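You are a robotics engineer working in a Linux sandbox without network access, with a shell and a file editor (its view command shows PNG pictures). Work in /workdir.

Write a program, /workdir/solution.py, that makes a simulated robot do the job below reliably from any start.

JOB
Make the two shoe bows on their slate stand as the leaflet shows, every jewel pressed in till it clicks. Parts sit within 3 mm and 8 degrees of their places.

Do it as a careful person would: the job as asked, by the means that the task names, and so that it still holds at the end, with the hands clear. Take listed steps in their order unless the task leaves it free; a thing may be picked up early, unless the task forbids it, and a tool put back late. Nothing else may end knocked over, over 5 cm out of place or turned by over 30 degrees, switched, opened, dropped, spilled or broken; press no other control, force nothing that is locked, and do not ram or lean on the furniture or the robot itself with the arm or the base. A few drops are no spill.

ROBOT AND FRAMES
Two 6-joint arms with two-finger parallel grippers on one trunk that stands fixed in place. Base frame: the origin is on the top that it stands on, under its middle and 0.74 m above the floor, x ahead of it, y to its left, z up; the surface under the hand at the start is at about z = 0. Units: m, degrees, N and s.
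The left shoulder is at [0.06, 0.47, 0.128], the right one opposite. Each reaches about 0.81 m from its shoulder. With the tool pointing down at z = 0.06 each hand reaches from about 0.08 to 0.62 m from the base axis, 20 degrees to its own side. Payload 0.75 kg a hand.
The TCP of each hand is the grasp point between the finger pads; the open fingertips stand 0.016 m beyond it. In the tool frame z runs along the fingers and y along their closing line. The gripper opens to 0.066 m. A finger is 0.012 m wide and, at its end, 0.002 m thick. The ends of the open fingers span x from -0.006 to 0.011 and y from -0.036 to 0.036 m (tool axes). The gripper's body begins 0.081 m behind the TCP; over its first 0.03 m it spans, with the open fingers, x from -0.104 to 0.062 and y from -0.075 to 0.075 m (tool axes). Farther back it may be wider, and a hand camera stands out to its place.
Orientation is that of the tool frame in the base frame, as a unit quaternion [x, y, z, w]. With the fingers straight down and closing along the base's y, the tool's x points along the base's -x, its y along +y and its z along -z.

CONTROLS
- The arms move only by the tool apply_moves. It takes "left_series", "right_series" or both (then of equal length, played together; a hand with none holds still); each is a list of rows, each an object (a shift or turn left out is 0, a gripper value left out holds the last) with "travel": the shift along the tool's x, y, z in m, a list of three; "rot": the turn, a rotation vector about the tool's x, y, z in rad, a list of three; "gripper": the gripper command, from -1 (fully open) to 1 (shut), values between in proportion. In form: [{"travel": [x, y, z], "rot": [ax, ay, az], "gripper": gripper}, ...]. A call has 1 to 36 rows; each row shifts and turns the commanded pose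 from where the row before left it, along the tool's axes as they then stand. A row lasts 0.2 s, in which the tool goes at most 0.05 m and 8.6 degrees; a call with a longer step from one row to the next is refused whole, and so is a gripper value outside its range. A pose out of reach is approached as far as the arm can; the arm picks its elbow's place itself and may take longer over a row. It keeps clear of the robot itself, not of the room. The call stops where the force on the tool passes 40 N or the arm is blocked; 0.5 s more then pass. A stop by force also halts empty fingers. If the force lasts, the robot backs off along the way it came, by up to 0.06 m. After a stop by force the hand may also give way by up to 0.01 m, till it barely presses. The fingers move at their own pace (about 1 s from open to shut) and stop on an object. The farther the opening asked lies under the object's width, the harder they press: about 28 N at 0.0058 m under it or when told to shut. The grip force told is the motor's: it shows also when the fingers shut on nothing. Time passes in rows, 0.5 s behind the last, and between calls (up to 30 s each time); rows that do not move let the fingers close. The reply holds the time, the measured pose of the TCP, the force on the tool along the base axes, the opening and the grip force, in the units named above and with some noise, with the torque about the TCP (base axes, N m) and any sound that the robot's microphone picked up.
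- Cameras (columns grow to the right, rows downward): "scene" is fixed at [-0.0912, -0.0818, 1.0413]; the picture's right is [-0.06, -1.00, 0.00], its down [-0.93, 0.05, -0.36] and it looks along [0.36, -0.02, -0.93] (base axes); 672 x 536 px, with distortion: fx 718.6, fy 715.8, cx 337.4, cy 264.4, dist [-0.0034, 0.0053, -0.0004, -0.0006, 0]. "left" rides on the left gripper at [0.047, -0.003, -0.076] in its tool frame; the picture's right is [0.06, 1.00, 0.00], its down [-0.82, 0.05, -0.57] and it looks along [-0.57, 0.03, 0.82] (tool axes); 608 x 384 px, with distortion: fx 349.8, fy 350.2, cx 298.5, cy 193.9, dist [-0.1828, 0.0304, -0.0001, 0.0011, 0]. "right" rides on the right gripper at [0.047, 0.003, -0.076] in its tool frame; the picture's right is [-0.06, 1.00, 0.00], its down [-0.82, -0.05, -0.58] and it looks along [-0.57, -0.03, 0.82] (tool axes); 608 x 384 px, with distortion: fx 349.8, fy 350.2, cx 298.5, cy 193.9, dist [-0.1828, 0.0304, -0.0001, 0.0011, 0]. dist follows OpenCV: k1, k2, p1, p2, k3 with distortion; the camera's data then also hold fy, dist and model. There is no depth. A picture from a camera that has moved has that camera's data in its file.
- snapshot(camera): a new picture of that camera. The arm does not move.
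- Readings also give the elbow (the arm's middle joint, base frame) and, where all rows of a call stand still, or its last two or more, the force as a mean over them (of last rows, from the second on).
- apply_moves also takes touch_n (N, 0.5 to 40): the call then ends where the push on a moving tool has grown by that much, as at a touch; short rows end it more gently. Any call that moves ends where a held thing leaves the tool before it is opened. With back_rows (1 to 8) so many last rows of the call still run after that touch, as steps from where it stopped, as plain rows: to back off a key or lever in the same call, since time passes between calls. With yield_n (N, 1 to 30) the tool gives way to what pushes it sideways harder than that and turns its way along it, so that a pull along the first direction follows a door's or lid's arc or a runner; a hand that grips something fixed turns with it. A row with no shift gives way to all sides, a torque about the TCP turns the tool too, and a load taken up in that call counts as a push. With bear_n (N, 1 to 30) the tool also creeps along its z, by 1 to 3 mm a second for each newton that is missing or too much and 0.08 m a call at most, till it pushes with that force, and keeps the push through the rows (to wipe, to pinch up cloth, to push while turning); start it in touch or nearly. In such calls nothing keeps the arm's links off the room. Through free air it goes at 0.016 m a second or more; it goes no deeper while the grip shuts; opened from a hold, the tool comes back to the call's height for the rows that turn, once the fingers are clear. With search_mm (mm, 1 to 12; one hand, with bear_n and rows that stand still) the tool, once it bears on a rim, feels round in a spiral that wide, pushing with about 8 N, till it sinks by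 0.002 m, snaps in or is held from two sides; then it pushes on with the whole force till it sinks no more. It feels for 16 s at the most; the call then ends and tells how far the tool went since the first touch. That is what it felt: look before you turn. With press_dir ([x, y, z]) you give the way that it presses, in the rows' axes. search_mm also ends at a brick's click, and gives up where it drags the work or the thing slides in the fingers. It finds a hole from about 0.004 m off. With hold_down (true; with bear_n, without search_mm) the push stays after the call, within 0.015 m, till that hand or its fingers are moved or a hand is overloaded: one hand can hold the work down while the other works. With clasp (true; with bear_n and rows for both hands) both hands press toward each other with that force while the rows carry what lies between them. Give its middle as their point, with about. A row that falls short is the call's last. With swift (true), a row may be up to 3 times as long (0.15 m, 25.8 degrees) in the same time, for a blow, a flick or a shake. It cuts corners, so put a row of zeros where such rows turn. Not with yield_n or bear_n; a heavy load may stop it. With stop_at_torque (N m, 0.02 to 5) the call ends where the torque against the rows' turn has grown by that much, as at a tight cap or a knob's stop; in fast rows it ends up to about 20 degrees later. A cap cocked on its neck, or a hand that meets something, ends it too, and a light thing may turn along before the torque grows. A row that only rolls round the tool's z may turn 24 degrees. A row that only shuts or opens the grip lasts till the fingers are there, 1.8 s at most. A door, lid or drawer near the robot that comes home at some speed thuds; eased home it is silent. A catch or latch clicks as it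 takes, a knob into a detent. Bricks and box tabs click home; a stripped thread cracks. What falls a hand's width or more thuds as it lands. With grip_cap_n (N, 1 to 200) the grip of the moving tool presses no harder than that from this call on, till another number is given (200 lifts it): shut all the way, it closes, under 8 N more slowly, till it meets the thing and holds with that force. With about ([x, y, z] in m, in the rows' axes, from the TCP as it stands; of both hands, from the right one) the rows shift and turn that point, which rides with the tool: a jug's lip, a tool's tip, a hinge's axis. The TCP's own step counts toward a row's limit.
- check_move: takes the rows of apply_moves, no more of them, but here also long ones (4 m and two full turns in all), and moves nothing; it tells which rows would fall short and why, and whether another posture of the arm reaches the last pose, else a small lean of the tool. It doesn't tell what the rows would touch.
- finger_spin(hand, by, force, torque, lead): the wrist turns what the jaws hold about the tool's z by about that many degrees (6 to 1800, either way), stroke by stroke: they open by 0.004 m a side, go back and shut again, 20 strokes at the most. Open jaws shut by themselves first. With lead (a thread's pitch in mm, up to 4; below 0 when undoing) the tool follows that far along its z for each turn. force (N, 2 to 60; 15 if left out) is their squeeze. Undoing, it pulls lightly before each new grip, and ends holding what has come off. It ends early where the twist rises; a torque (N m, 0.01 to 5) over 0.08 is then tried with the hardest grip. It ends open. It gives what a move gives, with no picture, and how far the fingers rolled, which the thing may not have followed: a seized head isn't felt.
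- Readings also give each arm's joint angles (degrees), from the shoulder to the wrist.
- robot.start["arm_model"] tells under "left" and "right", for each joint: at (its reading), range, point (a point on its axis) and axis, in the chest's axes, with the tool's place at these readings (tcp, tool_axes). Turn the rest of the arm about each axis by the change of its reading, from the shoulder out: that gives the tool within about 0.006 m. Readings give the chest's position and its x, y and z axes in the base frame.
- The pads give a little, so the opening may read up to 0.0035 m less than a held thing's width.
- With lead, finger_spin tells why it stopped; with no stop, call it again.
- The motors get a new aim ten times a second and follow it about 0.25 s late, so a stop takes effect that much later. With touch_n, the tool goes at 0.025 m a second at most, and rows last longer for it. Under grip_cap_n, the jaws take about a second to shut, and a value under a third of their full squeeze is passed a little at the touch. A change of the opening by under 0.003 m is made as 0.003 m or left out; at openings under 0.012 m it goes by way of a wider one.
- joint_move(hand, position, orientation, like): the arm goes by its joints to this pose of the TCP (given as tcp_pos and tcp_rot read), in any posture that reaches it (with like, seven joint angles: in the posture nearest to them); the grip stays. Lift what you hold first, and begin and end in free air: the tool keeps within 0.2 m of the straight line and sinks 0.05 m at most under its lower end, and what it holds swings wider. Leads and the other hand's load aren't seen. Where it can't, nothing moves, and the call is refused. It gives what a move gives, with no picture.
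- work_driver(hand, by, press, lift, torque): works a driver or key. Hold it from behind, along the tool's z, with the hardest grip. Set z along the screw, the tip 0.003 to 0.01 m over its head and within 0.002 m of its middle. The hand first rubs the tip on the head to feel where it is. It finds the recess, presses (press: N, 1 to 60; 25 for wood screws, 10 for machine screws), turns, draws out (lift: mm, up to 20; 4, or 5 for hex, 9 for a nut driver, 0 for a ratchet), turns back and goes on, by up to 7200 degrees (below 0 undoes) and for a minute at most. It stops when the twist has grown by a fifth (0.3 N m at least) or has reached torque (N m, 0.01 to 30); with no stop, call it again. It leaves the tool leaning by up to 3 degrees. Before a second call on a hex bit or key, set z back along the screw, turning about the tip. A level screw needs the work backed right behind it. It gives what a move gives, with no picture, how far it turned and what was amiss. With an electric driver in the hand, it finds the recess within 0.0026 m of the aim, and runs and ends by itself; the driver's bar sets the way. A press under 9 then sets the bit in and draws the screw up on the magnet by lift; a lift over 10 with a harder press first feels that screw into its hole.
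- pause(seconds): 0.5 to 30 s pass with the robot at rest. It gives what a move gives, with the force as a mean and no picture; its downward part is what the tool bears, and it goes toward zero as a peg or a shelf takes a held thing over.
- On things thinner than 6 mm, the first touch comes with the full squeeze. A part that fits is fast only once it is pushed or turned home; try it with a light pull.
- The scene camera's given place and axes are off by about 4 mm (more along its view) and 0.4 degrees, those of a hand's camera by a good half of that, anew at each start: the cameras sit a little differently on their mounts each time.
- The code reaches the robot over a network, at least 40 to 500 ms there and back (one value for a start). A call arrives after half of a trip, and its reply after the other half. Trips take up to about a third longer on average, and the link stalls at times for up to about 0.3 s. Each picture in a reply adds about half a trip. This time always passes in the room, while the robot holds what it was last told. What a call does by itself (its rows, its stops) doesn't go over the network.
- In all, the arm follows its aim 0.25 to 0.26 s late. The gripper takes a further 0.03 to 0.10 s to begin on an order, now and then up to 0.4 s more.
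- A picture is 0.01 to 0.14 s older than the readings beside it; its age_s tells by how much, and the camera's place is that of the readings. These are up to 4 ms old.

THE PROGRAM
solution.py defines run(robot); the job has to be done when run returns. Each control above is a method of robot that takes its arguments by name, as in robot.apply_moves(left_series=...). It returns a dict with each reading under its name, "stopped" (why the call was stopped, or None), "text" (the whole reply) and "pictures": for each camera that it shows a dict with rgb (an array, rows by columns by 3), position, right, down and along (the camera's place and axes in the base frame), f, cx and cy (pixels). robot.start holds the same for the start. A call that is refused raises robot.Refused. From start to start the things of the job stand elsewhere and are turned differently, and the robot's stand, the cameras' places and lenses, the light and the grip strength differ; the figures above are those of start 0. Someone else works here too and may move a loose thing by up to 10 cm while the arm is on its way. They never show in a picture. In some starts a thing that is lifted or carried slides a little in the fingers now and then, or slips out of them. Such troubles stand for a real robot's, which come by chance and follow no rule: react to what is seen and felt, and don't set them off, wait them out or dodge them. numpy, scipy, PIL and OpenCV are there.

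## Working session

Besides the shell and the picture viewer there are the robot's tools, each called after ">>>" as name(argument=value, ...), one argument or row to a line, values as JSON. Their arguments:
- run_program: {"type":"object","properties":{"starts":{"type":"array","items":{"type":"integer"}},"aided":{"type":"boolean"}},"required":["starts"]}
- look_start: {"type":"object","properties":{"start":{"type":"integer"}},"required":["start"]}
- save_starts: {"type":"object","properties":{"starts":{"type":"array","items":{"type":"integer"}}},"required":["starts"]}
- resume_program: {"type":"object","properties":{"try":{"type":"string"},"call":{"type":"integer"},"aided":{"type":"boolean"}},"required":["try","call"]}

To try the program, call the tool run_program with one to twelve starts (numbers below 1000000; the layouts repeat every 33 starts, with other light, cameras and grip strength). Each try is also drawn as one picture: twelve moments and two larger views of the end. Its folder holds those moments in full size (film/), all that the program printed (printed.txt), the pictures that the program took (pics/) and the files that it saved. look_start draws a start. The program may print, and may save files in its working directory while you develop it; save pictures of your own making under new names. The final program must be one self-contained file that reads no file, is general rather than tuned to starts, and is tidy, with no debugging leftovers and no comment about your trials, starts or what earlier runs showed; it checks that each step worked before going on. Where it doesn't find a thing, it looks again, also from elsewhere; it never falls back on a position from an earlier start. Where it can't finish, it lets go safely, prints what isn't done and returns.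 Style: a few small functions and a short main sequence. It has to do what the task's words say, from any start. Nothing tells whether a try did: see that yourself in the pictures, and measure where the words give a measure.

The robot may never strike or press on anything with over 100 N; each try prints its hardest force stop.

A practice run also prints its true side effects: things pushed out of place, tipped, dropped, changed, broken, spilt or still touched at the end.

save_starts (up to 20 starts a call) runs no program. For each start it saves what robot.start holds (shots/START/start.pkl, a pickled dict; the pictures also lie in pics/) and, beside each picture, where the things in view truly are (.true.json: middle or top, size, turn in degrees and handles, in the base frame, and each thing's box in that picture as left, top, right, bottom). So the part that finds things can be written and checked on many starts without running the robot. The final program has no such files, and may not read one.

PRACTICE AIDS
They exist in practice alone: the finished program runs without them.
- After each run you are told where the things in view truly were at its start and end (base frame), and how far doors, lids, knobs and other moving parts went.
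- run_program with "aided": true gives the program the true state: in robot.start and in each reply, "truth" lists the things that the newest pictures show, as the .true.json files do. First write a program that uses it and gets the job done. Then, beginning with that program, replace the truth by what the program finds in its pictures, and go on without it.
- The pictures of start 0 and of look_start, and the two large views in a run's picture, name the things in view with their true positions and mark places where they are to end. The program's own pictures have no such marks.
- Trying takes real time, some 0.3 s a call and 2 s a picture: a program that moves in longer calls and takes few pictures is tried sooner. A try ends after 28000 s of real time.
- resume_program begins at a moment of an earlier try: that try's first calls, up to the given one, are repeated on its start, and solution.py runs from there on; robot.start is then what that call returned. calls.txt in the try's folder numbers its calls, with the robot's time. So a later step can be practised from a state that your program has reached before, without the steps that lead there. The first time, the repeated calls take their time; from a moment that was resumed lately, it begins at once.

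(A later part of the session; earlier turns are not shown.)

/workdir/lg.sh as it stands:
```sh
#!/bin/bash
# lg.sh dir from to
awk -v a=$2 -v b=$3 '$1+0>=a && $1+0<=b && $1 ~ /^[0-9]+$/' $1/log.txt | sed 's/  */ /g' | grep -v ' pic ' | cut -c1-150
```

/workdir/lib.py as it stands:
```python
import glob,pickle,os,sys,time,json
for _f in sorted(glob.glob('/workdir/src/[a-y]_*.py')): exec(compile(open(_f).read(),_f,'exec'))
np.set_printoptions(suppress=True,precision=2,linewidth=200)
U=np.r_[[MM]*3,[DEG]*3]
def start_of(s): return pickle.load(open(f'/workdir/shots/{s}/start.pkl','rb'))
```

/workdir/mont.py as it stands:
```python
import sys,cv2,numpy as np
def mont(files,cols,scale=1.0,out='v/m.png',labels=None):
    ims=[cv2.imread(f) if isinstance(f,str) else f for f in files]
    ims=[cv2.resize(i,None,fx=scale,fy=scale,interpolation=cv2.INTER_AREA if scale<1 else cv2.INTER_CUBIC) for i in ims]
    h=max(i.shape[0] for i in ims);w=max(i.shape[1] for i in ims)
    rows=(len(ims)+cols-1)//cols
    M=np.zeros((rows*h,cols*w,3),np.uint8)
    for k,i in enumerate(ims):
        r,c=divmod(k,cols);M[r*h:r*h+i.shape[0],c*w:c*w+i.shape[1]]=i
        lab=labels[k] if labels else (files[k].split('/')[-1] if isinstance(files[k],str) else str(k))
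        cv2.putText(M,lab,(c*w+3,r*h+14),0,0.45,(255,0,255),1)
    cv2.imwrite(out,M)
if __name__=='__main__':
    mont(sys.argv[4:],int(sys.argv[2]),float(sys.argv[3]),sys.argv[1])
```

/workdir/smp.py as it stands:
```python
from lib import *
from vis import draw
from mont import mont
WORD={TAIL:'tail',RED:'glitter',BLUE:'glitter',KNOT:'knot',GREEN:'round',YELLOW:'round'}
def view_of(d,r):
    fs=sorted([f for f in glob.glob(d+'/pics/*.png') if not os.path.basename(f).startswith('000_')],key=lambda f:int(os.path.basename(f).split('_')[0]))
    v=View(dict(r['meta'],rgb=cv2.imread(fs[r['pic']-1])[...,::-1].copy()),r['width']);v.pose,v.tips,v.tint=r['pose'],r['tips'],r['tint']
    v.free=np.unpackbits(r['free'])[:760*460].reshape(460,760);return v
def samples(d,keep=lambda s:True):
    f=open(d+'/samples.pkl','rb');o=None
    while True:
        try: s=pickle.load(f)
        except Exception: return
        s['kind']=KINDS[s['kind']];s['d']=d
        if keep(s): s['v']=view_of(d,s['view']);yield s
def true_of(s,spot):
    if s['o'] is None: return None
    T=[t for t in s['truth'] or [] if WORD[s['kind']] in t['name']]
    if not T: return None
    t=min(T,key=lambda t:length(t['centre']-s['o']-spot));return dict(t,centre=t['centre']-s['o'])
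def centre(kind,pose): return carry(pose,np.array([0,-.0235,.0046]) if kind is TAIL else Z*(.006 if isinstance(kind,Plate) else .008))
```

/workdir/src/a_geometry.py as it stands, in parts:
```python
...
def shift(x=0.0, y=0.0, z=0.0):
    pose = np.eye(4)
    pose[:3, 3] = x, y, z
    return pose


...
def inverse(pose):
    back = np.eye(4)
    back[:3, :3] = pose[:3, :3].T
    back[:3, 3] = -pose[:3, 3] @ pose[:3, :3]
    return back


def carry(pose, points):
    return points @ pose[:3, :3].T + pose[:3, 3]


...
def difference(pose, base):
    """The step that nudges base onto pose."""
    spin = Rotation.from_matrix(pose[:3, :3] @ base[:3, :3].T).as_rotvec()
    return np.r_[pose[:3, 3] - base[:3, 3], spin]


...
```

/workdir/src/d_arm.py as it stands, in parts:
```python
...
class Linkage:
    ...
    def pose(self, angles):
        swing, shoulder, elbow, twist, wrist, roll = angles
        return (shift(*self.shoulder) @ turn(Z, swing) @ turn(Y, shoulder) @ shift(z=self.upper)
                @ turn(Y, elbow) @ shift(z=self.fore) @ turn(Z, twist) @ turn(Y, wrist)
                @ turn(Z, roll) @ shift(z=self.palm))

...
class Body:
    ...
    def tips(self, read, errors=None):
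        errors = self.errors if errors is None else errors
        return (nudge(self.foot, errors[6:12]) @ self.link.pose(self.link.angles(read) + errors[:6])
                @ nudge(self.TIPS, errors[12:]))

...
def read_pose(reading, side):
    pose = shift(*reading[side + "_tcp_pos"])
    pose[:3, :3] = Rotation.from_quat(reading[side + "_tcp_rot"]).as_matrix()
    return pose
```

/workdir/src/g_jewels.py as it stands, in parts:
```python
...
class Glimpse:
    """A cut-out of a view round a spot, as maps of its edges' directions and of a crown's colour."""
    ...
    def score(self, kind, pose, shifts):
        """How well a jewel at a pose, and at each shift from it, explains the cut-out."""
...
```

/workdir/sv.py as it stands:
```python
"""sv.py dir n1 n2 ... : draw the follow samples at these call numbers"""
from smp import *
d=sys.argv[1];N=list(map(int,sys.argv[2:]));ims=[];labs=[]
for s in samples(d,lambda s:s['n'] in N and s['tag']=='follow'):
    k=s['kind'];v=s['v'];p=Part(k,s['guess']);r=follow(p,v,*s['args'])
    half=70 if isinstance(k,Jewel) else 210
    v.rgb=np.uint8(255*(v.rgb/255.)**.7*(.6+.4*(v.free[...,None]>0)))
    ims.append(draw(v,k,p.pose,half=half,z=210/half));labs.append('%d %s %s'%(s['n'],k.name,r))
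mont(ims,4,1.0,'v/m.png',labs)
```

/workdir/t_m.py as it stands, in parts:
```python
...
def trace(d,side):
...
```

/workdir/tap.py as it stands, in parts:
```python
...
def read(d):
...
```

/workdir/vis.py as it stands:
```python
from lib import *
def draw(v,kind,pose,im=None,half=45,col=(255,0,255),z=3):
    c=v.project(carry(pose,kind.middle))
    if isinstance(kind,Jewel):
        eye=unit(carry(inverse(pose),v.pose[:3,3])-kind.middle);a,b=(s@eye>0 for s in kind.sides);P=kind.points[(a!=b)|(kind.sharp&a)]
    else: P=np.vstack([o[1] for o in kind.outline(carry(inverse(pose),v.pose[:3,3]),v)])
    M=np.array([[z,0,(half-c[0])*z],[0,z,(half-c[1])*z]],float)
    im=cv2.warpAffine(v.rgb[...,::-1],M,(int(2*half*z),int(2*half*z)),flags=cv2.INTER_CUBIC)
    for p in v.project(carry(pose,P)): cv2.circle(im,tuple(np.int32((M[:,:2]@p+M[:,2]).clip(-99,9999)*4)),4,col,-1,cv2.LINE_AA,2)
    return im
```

```bash
cd /workdir; cat > t_h.py <<'E'
"""in-hand jewel measure: x along tool, per grip"""
from smp import *
import copy
def crownkind(k,zmin):
    c=copy.copy(k);m=k.points[:,2]>zmin*MM;c.points,c.tangents,c.sharp=k.points[m],k.tangents[m],k.sharp[m];c.sides=[s[m] for s in k.sides];return c
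for d in sys.argv[1:]:
    last=None
    for s in samples(d,lambda s:s['tag']=='follow' and isinstance(s['kind'],Jewel) and s['view']['width']<.029):
        k,v=s['kind'],s['v'];t=true_of(s,centre(k,s['guess']))
        held=inverse(v.tips)@s['guess']
        if last is None or s['n']>last+14: h0=held.copy();h0[1,3]=0;print()
        last=s['n'];pose=v.tips@h0;o=[]
        g=[Glimpse(v,carry(pose,k.middle),k,.3*MM)]
        xs=np.arange(-7,7.01,.1);ys=np.arange(-1,1.01,.2);S=np.array([(x,y,0) for x in xs for y in ys])*MM
        for kk in(k,crownkind(k,9.9)):
            sc=(g[0].score(kk,pose,S@v.tips[:3,:3].T)/max(.5,g[0].shown)).reshape(len(xs),-1);i,j=np.unravel_index(sc.argmax(),sc.shape);m=sc.max(1)
            o.append('x%5.1f y%4.1f sc%.2f 2nd%.2f'%(xs[i],ys[j],sc.max(),m[abs(xs-xs[i])>1.5].max()))
        print(d[-2:],s['n'],k.name[:5],'z%.0f'%(pose[2,3]/MM),' | '.join(o),' | true',(v.tips[:3,:3].T@(t['centre']-centre(k,pose))/MM).round(1) if t else '','shown %.2f'%g[0].shown)
E
python3 t_h.py runs/017_start0 runs/017_start5
```

```text
t0 227 knot  z62 x -0.4 y-0.0 sc1.02 2nd0.63 | x -0.4 y-0.0 sc0.93 2nd0.67  | true [ 0.7  0.6 -0. ] shown 1.00
t0 229 knot  z50 x -0.4 y-0.0 sc1.08 2nd0.61 | x -0.6 y-0.0 sc0.96 2nd0.55  | true [ 0.3 -0.5  0.3] shown 1.00
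t0 232 knot  z50 x -0.4 y 0.2 sc1.10 2nd0.68 | x -0.5 y 0.2 sc0.98 2nd0.62  | true [ 0.4  0.4 -0.1] shown 1.00

t0 257 knot  z62 x  0.8 y-0.0 sc0.89 2nd0.61 | x  0.9 y-0.0 sc0.75 2nd0.54  | true [-0.3 -0.3  2.9] shown 1.00
t0 259 knot  z50 x  0.6 y-0.0 sc0.87 2nd0.46 | x  0.8 y-0.0 sc0.80 2nd0.48  | true [-0.5 -0.1  3.1] shown 1.00
t0 261 knot  z50 x  0.8 y-0.0 sc0.89 2nd0.52 | x  0.9 y-0.0 sc0.81 2nd0.48  | true [-0.1  0.5  2.9] shown 1.00
t0 266 knot  z50 x  0.7 y-0.0 sc0.89 2nd0.51 | x  0.9 y-0.0 sc0.80 2nd0.50  | true [-0.7 -0.1  2.7] shown 1.00
t0 268 knot  z50 x  0.8 y-0.0 sc0.91 2nd0.53 | x  0.9 y-0.0 sc0.80 2nd0.50  | true [-0.1  0.3  2.6] shown 1.00
t0 270 knot  z49 x  5.1 y-0.2 sc-0.44 2nd-0.44 | x  4.7 y 1.0 sc-0.30 2nd-0.30  | true [0.2 0.2 2.5] shown 0.00

t0 326 knot  z63 x  0.2 y-0.0 sc1.03 2nd0.43 | x -0.1 y-0.2 sc0.90 2nd0.39  | true [ 1.1 -0.3 -0.3] shown 0.94
t0 329 knot  z50 x  0.1 y-0.0 sc1.03 2nd0.72 | x -0.1 y-0.2 sc0.96 2nd0.64  | true [ 1.3 -0.9  0.2] shown 0.94
t0 332 knot  z50 x -0.0 y-0.0 sc1.04 2nd0.58 | x -0.1 y-0.2 sc0.92 2nd0.55  | true [ 1.2 -0.7 -0.4] shown 0.94
t0 335 knot  z50 x -0.0 y-0.0 sc1.05 2nd0.63 | x -0.1 y-0.0 sc0.94 2nd0.61  | true [ 1.1 -0.9 -0. ] shown 0.94
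t0 337 knot  z51 x  0.1 y-0.0 sc1.05 2nd0.57 | x -0.0 y-0.0 sc0.91 2nd0.53  | true [ 0.9 -0.1  0.3] shown 0.94

t0 359 green z60 x -0.3 y-0.2 sc1.25 2nd0.73 | x -0.6 y-0.4 sc1.16 2nd0.66  | true [0.2 0.1 0.7] shown 0.60
t0 361 green z50 x -0.7 y-0.4 sc1.26 2nd0.76 | x -0.8 y-0.4 sc1.18 2nd0.73  | true [0.4 0.  0.6] shown 0.60
t0 363 green z49 x -0.5 y-0.4 sc1.25 2nd0.78 | x -0.7 y-0.6 sc1.14 2nd0.68  | true [ 0.6 -0.2  0.6] shown 0.60
t0 365 green z48 x -0.5 y-0.4 sc1.25 2nd0.70 | x -0.9 y-0.2 sc1.12 2nd0.57  | true [0.3 0.  0. ] shown 0.60
t0 367 green z48 x -0.4 y-0.6 sc1.26 2nd0.76 | x -0.7 y-0.6 sc1.16 2nd0.64  | true [-0.   0.   0.5] shown 0.60

t0 387 green z59 x -0.9 y-0.0 sc1.09 2nd1.07 | x -1.1 y-0.0 sc1.05 2nd0.62  | true [0.1 0.4 0.1] shown 0.60
t0 389 green z49 x  6.9 y-0.0 sc1.31 2nd1.20 | x  6.8 y-0.0 sc1.08 2nd0.96  | true [-0.4  0.3  0.2] shown 0.60
t0 391 green z48 x -0.8 y-0.2 sc1.00 2nd0.65 | x -0.9 y-0.2 sc1.04 2nd0.58  | true [ 0.6 -0.1  0.3] shown 0.60
t0 393 green z48 x -0.9 y-0.4 sc0.99 2nd0.37 | x -1.0 y-0.0 sc0.95 2nd0.56  | true [-0.2  0.1 -0.2] shown 0.60
t0 395 green z49 x -0.7 y-0.0 sc0.95 2nd0.52 | x -1.1 y-0.2 sc1.01 2nd0.57  | true [-0.1 -0.4 -0.3] shown 0.60
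t0 409 green z38 x -3.4 y-1.0 sc0.61 2nd0.36 | x -3.3 y-1.0 sc0.77 2nd0.50  | true [ 0.8  0.5 -5.1] shown 0.28

t0 467 green z61 x  0.1 y-0.2 sc1.09 2nd0.99 | x  0.1 y-0.2 sc1.04 2nd0.62  | true [ 1.3 -0.   0.2] shown 0.64
t0 472 green z47 x  5.0 y 1.0 sc1.32 2nd1.19 | x  7.0 y-0.2 sc1.04 2nd0.96  | true [1.2 0.5 0.4] shown 0.64
t0 476 green z48 x  0.2 y-0.0 sc1.01 2nd0.88 | x  0.2 y-0.2 sc0.98 2nd0.64  | true [0.6 0.2 0.1] shown 0.64
t0 478 green z47 x  0.4 y-0.2 sc1.04 2nd0.59 | x  0.1 y-0.2 sc0.97 2nd0.60  | true [ 0.7 -0.4  0.2] shown 0.64
t0 480 green z50 x -0.0 y-0.2 sc1.05 2nd0.55 | x  0.1 y-0.2 sc1.00 2nd0.56  | true [ 0.9 -0.3 -0.1] shown 0.64
t0 493 green z38 x -1.9 y 0.2 sc0.46 2nd0.25 | x -1.8 y-0.0 sc0.61 2nd0.42  | true [ 2.1 -0.2 -4.6] shown 0.28

t5 194 knot  z63 x -0.0 y-0.0 sc1.28 2nd0.79 | x -0.2 y-0.2 sc1.15 2nd0.70  | true [ 0.1 -0.4  0.6] shown 1.00
t5 197 knot  z49 x -0.0 y-0.2 sc1.30 2nd0.78 | x -0.2 y-0.2 sc1.15 2nd0.71  | true [-0.2 -0.6  0.4] shown 1.00
t5 201 knot  z50 x -0.0 y-0.0 sc1.32 2nd0.78 | x -0.2 y-0.2 sc1.17 2nd0.71  | true [ 0.2 -0.8 -0.2] shown 1.00
t5 203 knot  z50 x -0.0 y-0.2 sc1.28 2nd0.78 | x -0.2 y-0.2 sc1.13 2nd0.69  | true [-0.1 -0.3  0.5] shown 1.00
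t5 206 knot  z51 x  0.1 y-0.0 sc1.29 2nd0.81 | x -0.2 y-0.2 sc1.15 2nd0.70  | true [-0.3 -0.5 -0.3] shown 1.00

t5 223 knot  z64 x -0.4 y-0.2 sc1.34 2nd0.83 | x -0.5 y-0.4 sc1.18 2nd0.83  | true [ 0.6 -0.9 -0.1] shown 1.00
t5 226 knot  z49 x -0.2 y-0.0 sc1.35 2nd0.76 | x -0.3 y-0.2 sc1.16 2nd0.81  | true [-0.3 -0.1  0.2] shown 1.00
t5 231 knot  z50 x -0.3 y-0.2 sc1.32 2nd0.75 | x -0.5 y-0.2 sc1.14 2nd0.83  | true [-0.  -0.1 -0.2] shown 1.00
t5 233 knot  z49 x -0.3 y-0.2 sc1.38 2nd0.76 | x -0.3 y-0.2 sc1.20 2nd0.82  | true [-0.1 -0.4 -0. ] shown 1.00
t5 235 knot  z50 x -0.2 y-0.2 sc1.37 2nd0.76 | x -0.5 y-0.2 sc1.18 2nd0.85  | true [ 0.7 -0.5 -0.4] shown 1.00

t5 255 green z61 x -1.3 y-0.0 sc1.46 2nd0.85 | x -1.4 y-0.4 sc1.44 2nd1.03  | true [-0.6 -0.4 -0.5] shown 0.63
t5 257 green z49 x -1.6 y-0.0 sc1.48 2nd0.97 | x -1.7 y-0.4 sc1.40 2nd1.08  | true [-1.5 -0.9  0.1] shown 0.63
t5 259 green z49 x -1.5 y-0.4 sc1.48 2nd1.00 | x -1.8 y-0.4 sc1.41 2nd1.01  | true [-0.7 -0.6 -0.1] shown 0.63
t5 261 green z49 x -1.5 y-0.0 sc1.53 2nd0.97 | x -1.8 y-0.0 sc1.40 2nd0.96  | true [-1.4 -0.4  0.5] shown 0.63
t5 264 green z49 x -1.5 y 0.2 sc1.52 2nd0.95 | x -1.9 y 0.4 sc1.39 2nd0.95  | true [-0.7  0.1 -0.3] shown 0.63
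t5 274 green z41 x  2.9 y-0.2 sc0.00 2nd-0.08 | x  2.8 y-0.0 sc-0.02 2nd-0.16  | true [-0.7 -0.8 -1.7] shown 0.24

t5 333 green z58 x -1.2 y-0.4 sc1.45 2nd0.87 | x -1.2 y-0.4 sc1.46 2nd1.08  | true [-0.8 -0.4  0.5] shown 0.59
t5 336 green z48 x -1.3 y-0.0 sc1.56 2nd1.02 | x -1.5 y-0.0 sc1.58 2nd1.15  | true [-0.8  0.2  0.1] shown 0.59
t5 339 green z49 x -1.3 y-0.0 sc1.62 2nd1.04 | x -1.6 y-0.0 sc1.57 2nd1.08  | true [-1.4 -0.6  0. ] shown 0.59
t5 343 green z49 x -1.3 y-0.0 sc1.65 2nd1.00 | x -1.7 y-0.0 sc1.57 2nd1.06  | true [-0.3  0.1 -0.1] shown 0.59
t5 345 green z48 x -1.3 y-0.0 sc1.56 2nd1.03 | x -1.5 y-0.4 sc1.54 2nd1.17  | true [-1.4 -0.   0.3] shown 0.59

t5 363 green z59 x -0.3 y-0.0 sc1.49 2nd1.19 | x -0.7 y-0.0 sc1.34 2nd1.11  | true [ 0.2 -0.2 -0.3] shown 0.63
t5 366 green z49 x -0.1 y-0.4 sc1.53 2nd0.72 | x -0.3 y-0.4 sc1.39 2nd0.69  | true [-0.3 -0.6  0.8] shown 0.62

t5 428 green z59 x  0.2 y 0.2 sc1.29 2nd1.24 | x -0.0 y-0.0 sc1.12 2nd0.86  | true [ 0.7 -0.7 -0.6] shown 0.66
t5 432 green z48 x  0.1 y 0.2 sc1.28 2nd1.15 | x -0.3 y-0.2 sc1.12 2nd0.84  | true [ 0.4 -0.5 -0.5] shown 0.66
t5 435 green z49 x -0.0 y 0.2 sc1.33 2nd1.21 | x -0.3 y-0.2 sc1.12 2nd0.89  | true [ 0.7 -0.9 -1. ] shown 0.66
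t5 440 green z48 x  2.8 y 0.6 sc1.29 2nd1.23 | x -0.2 y-1.0 sc1.09 2nd0.92  | true [ 0.5 -0.9 -0.8] shown 0.66
t5 443 green z49 x  0.1 y-1.0 sc1.28 2nd1.24 | x -0.1 y-1.0 sc1.13 2nd0.88  | true [ 0.4 -0.7 -0.2] shown 0.66

t5 464 green z58 x -0.3 y 0.2 sc1.62 2nd1.08 | x -0.5 y-0.0 sc1.48 2nd1.03  | true [ 0.1  0.  -0.6] shown 0.64
t5 467 green z49 x -0.3 y-0.0 sc1.61 2nd1.03 | x -0.4 y-0.2 sc1.40 2nd0.80  | true [ 0.4 -0.1 -0.5] shown 0.64
t5 471 green z48 x -0.3 y-0.0 sc1.61 2nd0.88 | x -0.4 y-0.0 sc1.43 2nd0.83  | true [-0.3 -0.9  0.1] shown 0.64
t5 473 green z49 x -0.3 y-0.0 sc1.55 2nd1.02 | x -0.4 y-0.0 sc1.42 2nd0.85  | true [-0.3 -0.6 -0.4] shown 0.64
t5 475 green z48 x -0.3 y-0.0 sc1.55 2nd0.86 | x -0.4 y-0.0 sc1.42 2nd0.87  | true [-0.2 -0.3 -0.9] shown 0.64
t5 486 green z41 x  3.9 y-0.2 sc0.06 2nd-0.04 | x  3.8 y 0.2 sc0.14 2nd-0.14  | true [ 0.6 -0.8 -1.5] shown 0.11

t5 546 green z59 x -0.4 y 0.2 sc1.46 2nd1.24 | x -0.5 y-0.0 sc1.47 2nd1.10  | true [-0.5  0.1  0.1] shown 0.58
t5 549 green z49 x -0.3 y 0.2 sc1.56 2nd0.87 | x -0.4 y-0.0 sc1.49 2nd0.93  | true [ 0.4 -0.3  0.7] shown 0.58
t5 553 green z47 x -0.3 y-0.2 sc1.57 2nd0.88 | x -0.3 y-0.0 sc1.42 2nd0.93  | true [-0.8 -0.4 -0.1] shown 0.58
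t5 555 green z47 x -0.4 y 0.2 sc1.58 2nd0.83 | x -0.4 y-0.0 sc1.44 2nd0.88  | true [-0.3 -0.2  0.1] shown 0.58
t5 558 green z47 x -0.4 y 0.2 sc1.57 2nd0.81 | x -0.4 y 0.2 sc1.43 2nd0.88  | true [-0.6 -0.1  0.2] shown 0.58
t5 567 green z42 x  1.5 y 0.4 sc-0.03 2nd-0.10 | x  6.2 y 1.0 sc0.14 2nd-0.15  | true [ 0.   0.  -0.6] shown 0.08
```

```bash
cd /workdir; ./lg.sh runs/017_start5 261 274; ./lg.sh runs/017_start5 363 366;  ./lg.sh runs/017_start5 473 486;  ./lg.sh runs/017_start5 555 567; python3 sv.py runs/017_start5 264 274 366 475 558 567
```

```text
261 follow green jewel True sc1.57 d [-0.5 0.17 0. 0. 0. 0. ] [18.6 -110.9 48.5 y89.8 t0.0] T[ 19 -111 56] y50 t0
261 follow blue bow True sh0.76/118 d [-0.02 -0.09 1.65 -0.29 0.1 0.12] [18.0 -84.0 32.6 y-90.2 t0.3] T[ 18 -83 37] y90 t0
261 place [17.9 -109.9 41.8 y-90.2 t0.0] MISS [ 0.68 -0.97 6.74]
262 swoop [-0.5 0.36 0.02 -0.33 -0.04 -0.28] el112
263 swoop [ 0.18 -0.43 0.21 0.07 -0.13 0.36] el112
264 follow green jewel True sc1.55 d [-0.17 0. 0. 0. 0. 0. ] [18.9 -111.2 48.7 y90.2 t0.2] T[ 19 -112 57] y51 t0
264 follow blue bow True sh0.75/117 d [-0.06 0.11 1.37 -0.32 -0.03 -0.01] [17.9 -83.9 32.4 y-90.2 t0.3] T[ 18 -83 37] y90 t0
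264 place [17.8 -109.8 41.5 y-90.2 t0.0] MISS [ 1.09 -1.34 7.18]
265 sink 6.2 [ 18.3 -111.5 50.58] F [ 1.1 -0.7 4.4] snaps 2
266 sink 1.5 [ 18.61 -111.5 50.48] F [-1.5 -0.2 9.5] snaps 2
267 sink 1.5 [ 18.98 -110.98 50.18] F [-4.1 -1.9 13. ] snaps 2
268 sink 1.5 [ 19.23 -110.74 50.18] F [-5.1 -2.8 17. ] snaps 2
269 sink 1.5 [ 19.42 -110.64 50.08] F [-6. -4.7 18.2] snaps 2
270 sink 1.5 [ 19.58 -110.09 49.48] F [-8.1 -3.4 23.3] snaps 2
271 sink 1.5 [ 19.71 -109.87 49.28] F [-6.3 -4.1 23.1] snaps 2
272 sink 1.5 [ 19.62 -109.55 48.68] F [-7.4 -3.4 24.1] snaps 2
273 sink -13.5 [ 16.21 -112.17 49.08] F [-1.9 0. -1.5] snaps 2
273 press False
274 follow blue bow True sh0.66/109 d [-0.8 -0.55 1.39 -0.64 -0.07 0.76] [17.1 -84.4 32.4 y-89.4 t0.6] T[ 18 -84 37] y91 t0
274 place [17.4 -110.3 41.7 y-89.4 t0.0] MISS [ 1.54 -0.84 7.02]
274 follow green jewel False sc-0.02 d [0. 0. 0. 0. 0. 0.] [17.0 -112.3 42.5 y90.1 t0.3] T[ 18 -113 51] y52 t5
274 TROUBLE the green jewel does not show in the fingers
363 follow green jewel True sc1.49 d [0. 0.33 0. 0. 0. 0. ] [16.8 -57.3 58.7 y90.7 t0.4] T[ 17 -58 67] y-88 t0
363 follow blue bow True sh0.82/40 d [ 0.2 0.39 1.28 0.51 -0.01 -0.74] [17.7 -84.1 32.3 y-90.4 t0.5] T[ 18 -84 37] y89 t0
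363 place [17.9 -58.2 41.5 y-90.4 t0.0] MISS [-1.09 0.82 17.24]
364 swoop [ 1.2 -0.62 0.07 -0.51 -0.19 0.08] el111
365 swoop [-0.32 -0.24 0.4 0.13 -0.38 0.22] el111
366 follow green jewel True sc1.56 d [ 0.33 -0.17 0. 0. 0. 0. ] [18.8 -59.3 48.7 y89.8 t0.4] T[ 19 -59 56] y-89 t1
366 follow blue bow False sh0.45/15 d [0. 0. 0. 0. 0. 0.] [17.7 -84.1 31.0 y-90.4 t0.0] T[ 18 -84 37] y89 t0
366 TROUBLE the place of the green jewel does not show where it was
473 follow green jewel True sc1.57 d [0.17 0. 0. 0. 0. 0. ] [19.4 -60.1 48.6 y91.3 t0.0] T[ 20 -60 57] y17 t0
473 follow blue bow True sh0.61/22 d [ 0.19 0.04 1.06 0.47 -0.04 -0.01] [19.3 -84.8 32.1 y-88.8 t0.5] T[ 18 -84 37] y89 t0
473 place [18.7 -58.9 41.3 y-88.8 t0.0] MISS [ 0.74 -1.21 7.29]
474 swoop [-0.08 -0.35 0.23 0.04 0.27 -0.12] el105
475 follow green jewel True sc1.54 d [0. 0.17 0. 0. 0. 0. ] [19.6 -59.8 48.1 y91.2 t0.2] T[ 20 -60 57] y17 t0
475 follow blue bow True sh0.71/27 d [-0.07 0.17 0.9 0.66 -0.14 0.02] [19.2 -84.7 31.9 y-88.8 t0.7] T[ 18 -84 37] y89 t0
475 place [18.6 -58.8 41.2 y-88.8 t0.0] MISS [ 1.02 -1.07 6.92]
476 sink 5.9 [ 18.71 -57.99 50.09] F [0.4 0.2 2. ] snaps 4
477 sink 0.9 [ 18.71 -57.99 49.69] F [-1.9 -0.8 6.5] snaps 4
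478 sink 1.5 [ 18.85 -57.89 49.59] F [-1.3 -0.1 11.9] snaps 4
479 sink 1.5 [ 19.59 -57.62 49.59] F [-2.4 -2.3 15.9] snaps 4
480 sink 1.5 [ 20.02 -57.3 49.59] F [-3.5 -2.5 17.6] snaps 4
481 sink 1.5 [ 20.19 -56.38 49.39] F [-4.3 -3.3 20.9] snaps 4
482 sink 1.5 [ 20.77 -55.91 49.29] F [-4.7 -4.1 20.7] snaps 4
483 sink 1.5 [ 21.3 -55.79 49.09] F [-5.1 -3. 23.6] snaps 4
484 sink 1.5 [ 21.45 -55.15 48.29] F [-5.5 -2.9 25. ] snaps 4
485 sink -13.5 [ 18.23 -58.72 48.49] F [-0.4 -0.9 0.7] snaps 4
485 press False
486 follow blue bow True sh0.61/19 d [ 0. 1.14 1.07 0.45 -0.05 -2.28] [19.2 -83.5 32.1 y-91.1 t0.5] T[ 19 -83 37] y88 t0
486 place [19.7 -57.6 41.3 y-91.1 t0.0] MISS [-0.03 -2.25 6.84]
486 follow green jewel False sc-0.03 d [0. 0. 0. 0. 0. 0.] [19.1 -60.1 42.2 y91.2 t0.2] T[ 20 -61 51] y15 t2
486 TROUBLE the green jewel does not show in the fingers
555 follow green jewel True sc1.56 d [-0.17 0.17 0. 0. 0. 0. ] [20.8 -57.8 47.1 y89.0 t0.2] T[ 21 -58 55] y-76 t0
555 follow blue bow True sh0.56/22 d [-0.25 0.45 0.05 0.18 -0.03 -0.25] [19.2 -82.5 31.0 y-91.1 t0.2] T[ 19 -83 37] y88 t0
555 place [19.7 -56.6 40.1 y-91.1 t0.0] MISS [ 1.18 -1.21 6.96]
556 swoop [-0. 0.96 -0.1 -0.15 0. 0.02] el108
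557 swoop [ 0.3 -0.57 0.2 0.09 0.07 0.19] el108
558 follow green jewel True sc1.58 d [-0.17 0. 0. 0. 0. 0. ] [20.7 -58.1 47.1 y89.1 t0.1] T[ 21 -58 55] y-76 t0
558 follow blue bow True sh0.62/23 d [ 0.84 -0.48 0.52 0.26 -0.07 1.22] [20.0 -83.0 31.5 y-89.9 t0.3] T[ 19 -83 37] y88 t0
558 place [19.9 -57.1 40.6 y-89.9 t0.0] MISS [ 0.75 -1.01 6.49]
559 sink 5.5 [ 20.51 -58.35 48.23] F [-1.5 -0.5 8.5] snaps 4
560 sink 1.8 [ 20.94 -58.03 48.13] F [-2.8 -1.5 12.9] snaps 4
561 sink 1.5 [ 21.52 -57.57 47.93] F [-3.5 -2.5 15.3] snaps 4
562 sink 1.5 [ 21.84 -57.34 47.83] F [-4.6 -3.5 17.2] snaps 4
563 sink 1.5 [ 21.97 -57.23 47.74] F [-2.9 -2.8 20.4] snaps 4
564 sink 1.5 [ 22.2 -56.7 47.54] F [-4.1 -4. 22.4] snaps 4
565 sink 1.5 [ 22.86 -56.26 47.34] F [-5.3 -4.1 25. ] snaps 4
566 sink -10.5 [ 21.04 -57.93 47.43] F [0.4 0.7 4.3] snaps 4
566 press False
567 follow blue bow True sh0.56/20 d [ 0.47 0.37 0.29 0.16 -0.01 -0.33] [20.5 -82.6 31.3 y-90.2 t0.2] T[ 19 -82 37] y88 t0
567 place [20.6 -56.7 40.4 y-90.2 t0.0] MISS [ 0.12 -1.4 6.76]
567 follow green jewel False sc-0.06 d [0. 0. 0. 0. 0. 0.] [21.9 -57.4 41.6 y89.2 t0.3] T[ 22 -58 51] y-77 t1
567 TROUBLE the green jewel does not show in the fingers
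567 CRASH Traceback (most recent call last):
567 END real 1369s cpu 45s
```

View /workdir/v/m.png

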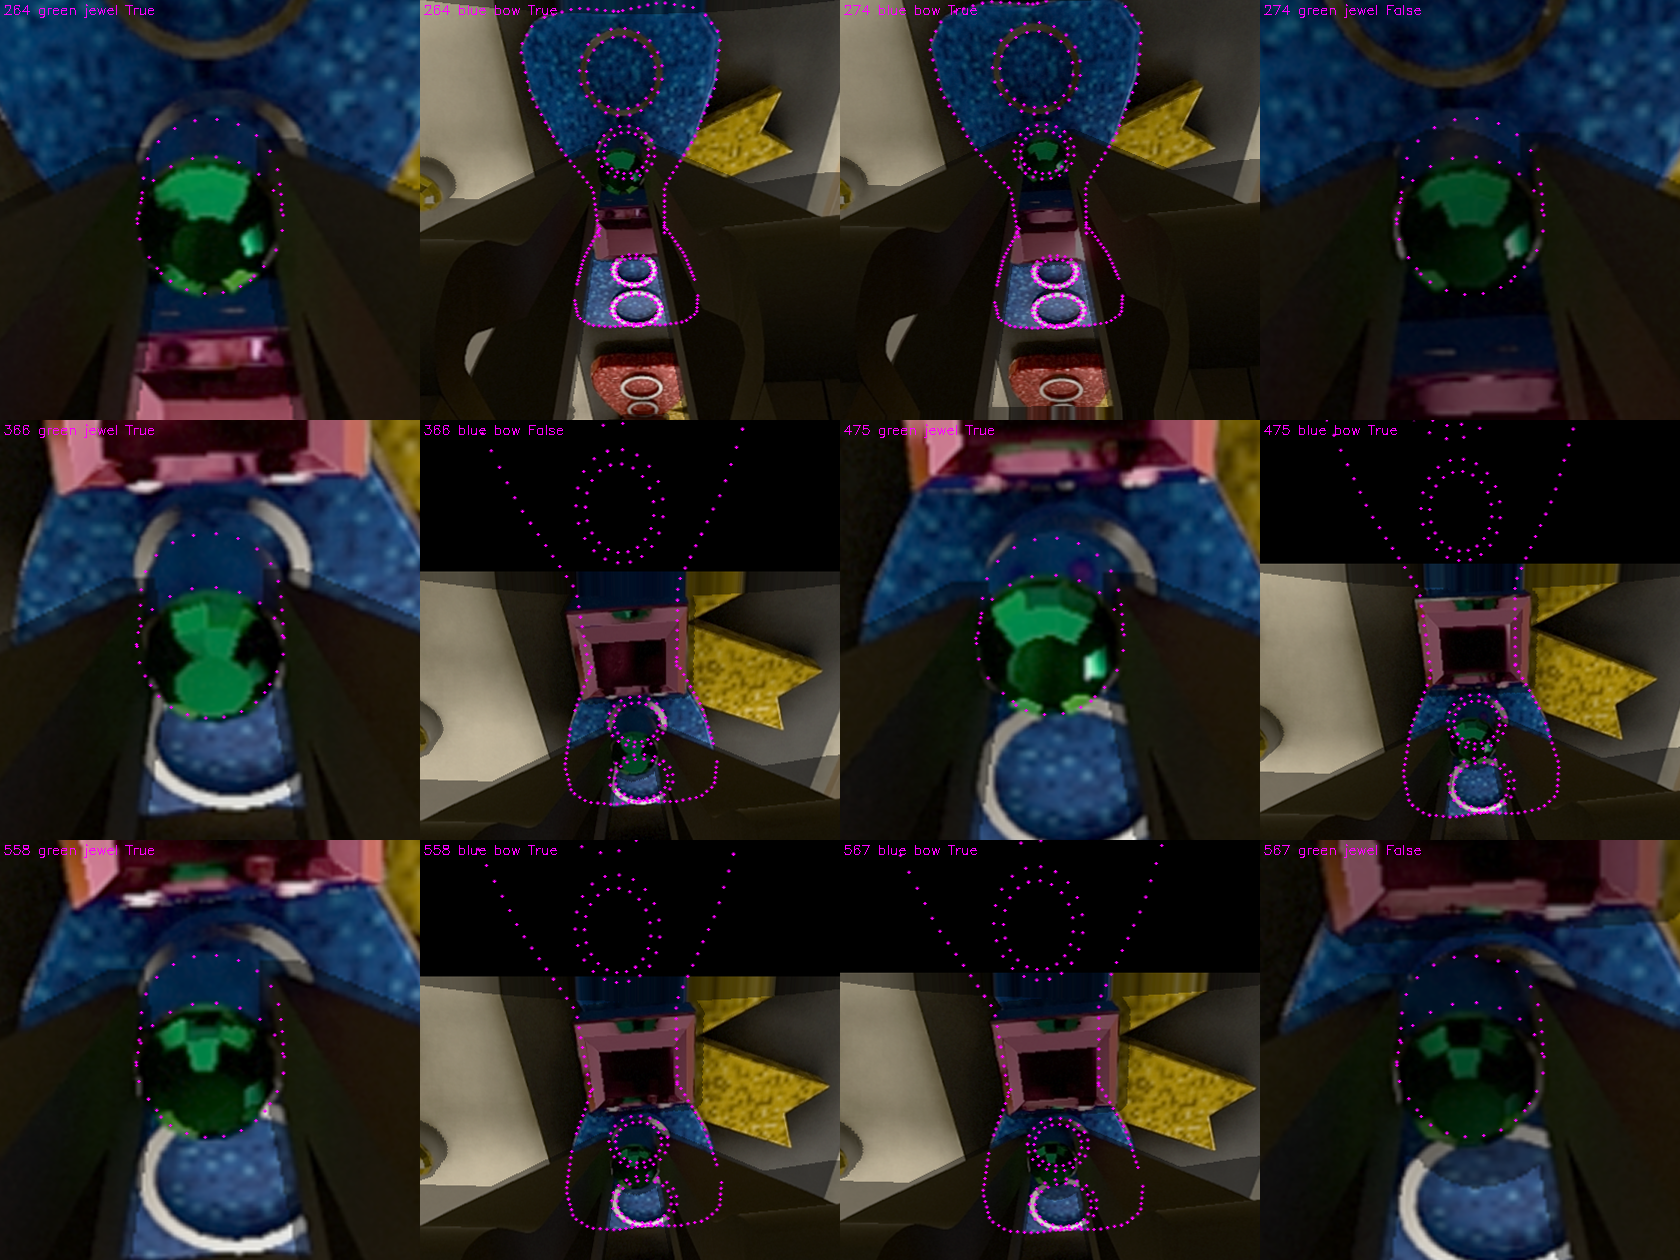

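```bash
cd /workdir; cat > /tmp/x.py <<'E'
import sys;sys.path.insert(0,'/workdir')
from t_m import *
for d in('runs/017_start5','runs/017_start0','runs/017_start9'):
  st,L=read(d)
  for side in('right','left'):
    T=trace(d,side);E=[]
    for a,b in zip(T,T[1:]):
        if b[1] is None and a[0]==b[0]-1: E.append(np.r_[b[0],difference(b[7]@shift(z=.016),a[7]@shift(z=.016))/U, difference(inverse(a[7])@b[7],np.eye(4))/U])
    E=np.array(E);print(d,side,'mean',E.mean(0)[1:],'\n   sd',E.std(0)[1:])
    if d[-1]=='5' and side=='right': print(E[(E[:,0]>250)&(E[:,0]<280)])
print({k:v for k,v in L[263][2].items() if k not in('truth',)} if L[263][0]=='snapshot' else [l for l in L if l[0]=='snapshot'][0][2].keys())
print({k:v for k,v in st['pictures']['right'].items() if k!='rgb'})
E
python3 /tmp/x.py
```

```text
runs/017_start5 right mean [ 0.75 -0.48 -0.17 -0.02 -0.04  0.08  0.57 -0.65  0.18  0.02  0.04 -0.08] 
   sd [0.47 0.45 0.22 0.05 0.06 0.05 0.45 0.48 0.22 0.06 0.05 0.05]
[[255.     1.02  -0.77  -0.04   0.    -0.07   0.15   0.77  -1.     0.06   0.07  -0.    -0.15]
 [257.     0.97  -0.84  -0.11  -0.1   -0.11   0.16   0.8   -0.94   0.11   0.11   0.1   -0.16]
 [259.     0.96  -0.6   -0.08  -0.01  -0.05  -0.     0.58  -0.96   0.09   0.05   0.01   0.01]
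 [261.     1.06  -0.94   0.03  -0.06  -0.06   0.1    0.91  -1.05  -0.02   0.06   0.06  -0.1 ]
 [264.     0.96  -0.78  -0.29  -0.1   -0.09   0.07   0.74  -0.94   0.3    0.09   0.1   -0.07]
 [274.     0.95  -1.04  -0.33  -0.06   0.02   0.05   1.02  -0.96   0.34  -0.02   0.06  -0.05]]
runs/017_start5 left mean [ 0.39 -0.08  0.05 -0.04 -0.05 -0.03  0.29  0.65 -0.1   0.05 -0.03  0.04] 
   sd [0.86 0.75 0.4  0.05 0.06 0.07 0.66 0.72 0.39 0.07 0.05 0.06]
runs/017_start0 right mean [ 0.55 -0.17  0.04  0.04  0.06  0.07 -0.04 -0.57 -0.04 -0.06 -0.05 -0.07] 
   sd [0.33 0.26 0.19 0.07 0.08 0.04 0.27 0.36 0.22 0.08 0.07 0.04]
runs/017_start0 left mean [ 0.47 -0.33  0.27 -0.03 -0.02 -0.01  0.23  0.31 -0.37 -0.   -0.12  0.02] 
   sd [0.76 0.59 0.34 0.11 0.11 0.06 0.62 0.81 0.39 0.08 0.08 0.06]
runs/017_start9 right mean [-0.1  -0.16 -0.17 -0.02  0.    0.02  0.11  0.2   0.16  0.03  0.05 -0.02] 
   sd [0.31 0.27 0.18 0.06 0.06 0.06 0.33 0.22 0.18 0.05 0.05 0.06]
runs/017_start9 left mean [-0.35 -0.59  0.01  0.01 -0.07 -0.01 -0.79 -0.17  0.09 -0.07 -0.02  0.01] 
   sd [0.55 0.57 0.27 0.07 0.06 0.05 0.51 0.46 0.21 0.06 0.06 0.05]
dict_keys(['stopped', 'text', 'taken', 'truth', 'pictures'])
{'position': array([0.24, 0.01, 0.3 ]), 'right': array([ 0.06,  1.  , -0.01]), 'down': array([ 0.82, -0.04,  0.57]), 'along': array([ 0.57, -0.04, -0.82]), 'f': 349.8, 'cx': 298.5, 'cy': 193.9, 'fy': 350.2, 'dist': array([-0.18,  0.03, -0.  ,  0.  ,  0.  ]), 'model': 'radial', 'age_s': 0.031}
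```

```bash
cd /workdir; cat > /tmp/x.py <<'E'
import sys;sys.path.insert(0,'/workdir')
from t_m import *
for d in('runs/017_start5','runs/017_start0','runs/017_start9'):
  st,L=read(d)
  for side in('right','left'):
    A=[];B=[];R=[];last=st
    for name,kw,r in L:
        if name!='snapshot': last=r
        elif kw['camera']==side:
            p=r['pictures'][side];t=read_pose(last,side);A.append(np.c_[t[:3,:3],np.eye(3)]);B.append(p['position']-t[:3,3])
            c=Rotation.from_matrix(np.stack([p[k] for k in('right','down','along')],1)).as_matrix();R.append(t[:3,:3].T@c)
    A=np.vstack(A);B=np.concatenate(B);x=np.linalg.lstsq(A,B,rcond=None)[0];res=(A@x-B).reshape(-1,3)/MM
    rv=Rotation.from_matrix(np.array(R));rv=(rv*rv.mean().inv()).as_rotvec()/DEG
    print(d,side,'tool',x[:3]/MM,'world',x[3:]/MM,'res sd',res.std(0),'max',abs(res).max(0),'rot sd',rv.std(0))
print(p['position'].tolist(),p['right'].tolist())
E
python3 /tmp/x.py
```

```text
runs/017_start5 right tool [ 46.98   2.84 -75.61] world [ 0.68 -0.07 -0.23] res sd [0.17 0.16 0.18] max [0.59 0.33 0.52] rot sd [0.06 0.05 0.05]
runs/017_start5 left tool [ 47.03  -2.9  -75.67] world [ 0.55 -1.19 -0.84] res sd [0.18 0.21 0.27] max [0.48 0.53 0.98] rot sd [0.07 0.05 0.06]
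runs/017_start0 right tool [ 47.02   2.83 -75.45] world [ 0.63  0.15 -0.09] res sd [0.16 0.21 0.19] max [0.71 0.7  0.87] rot sd [0.08 0.07 0.04]
runs/017_start0 left tool [ 47.05  -2.83 -75.55] world [ 0.82 -1.01 -0.72] res sd [0.17 0.2  0.3 ] max [0.39 0.57 1.3 ] rot sd [0.08 0.08 0.06]
runs/017_start9 right tool [ 47.02   2.84 -75.45] world [ 0.02 -0.46 -0.04] res sd [0.16 0.15 0.18] max [0.45 0.53 0.58] rot sd [0.05 0.05 0.06]
runs/017_start9 left tool [ 47.02  -2.86 -75.5 ] world [-0.85 -0.3  -0.45] res sd [0.17 0.18 0.17] max [0.46 0.43 0.47] rot sd [0.06 0.06 0.05]
[0.2658, 0.1869, 0.164] [0.7481, 0.6636, -0.0051]
```

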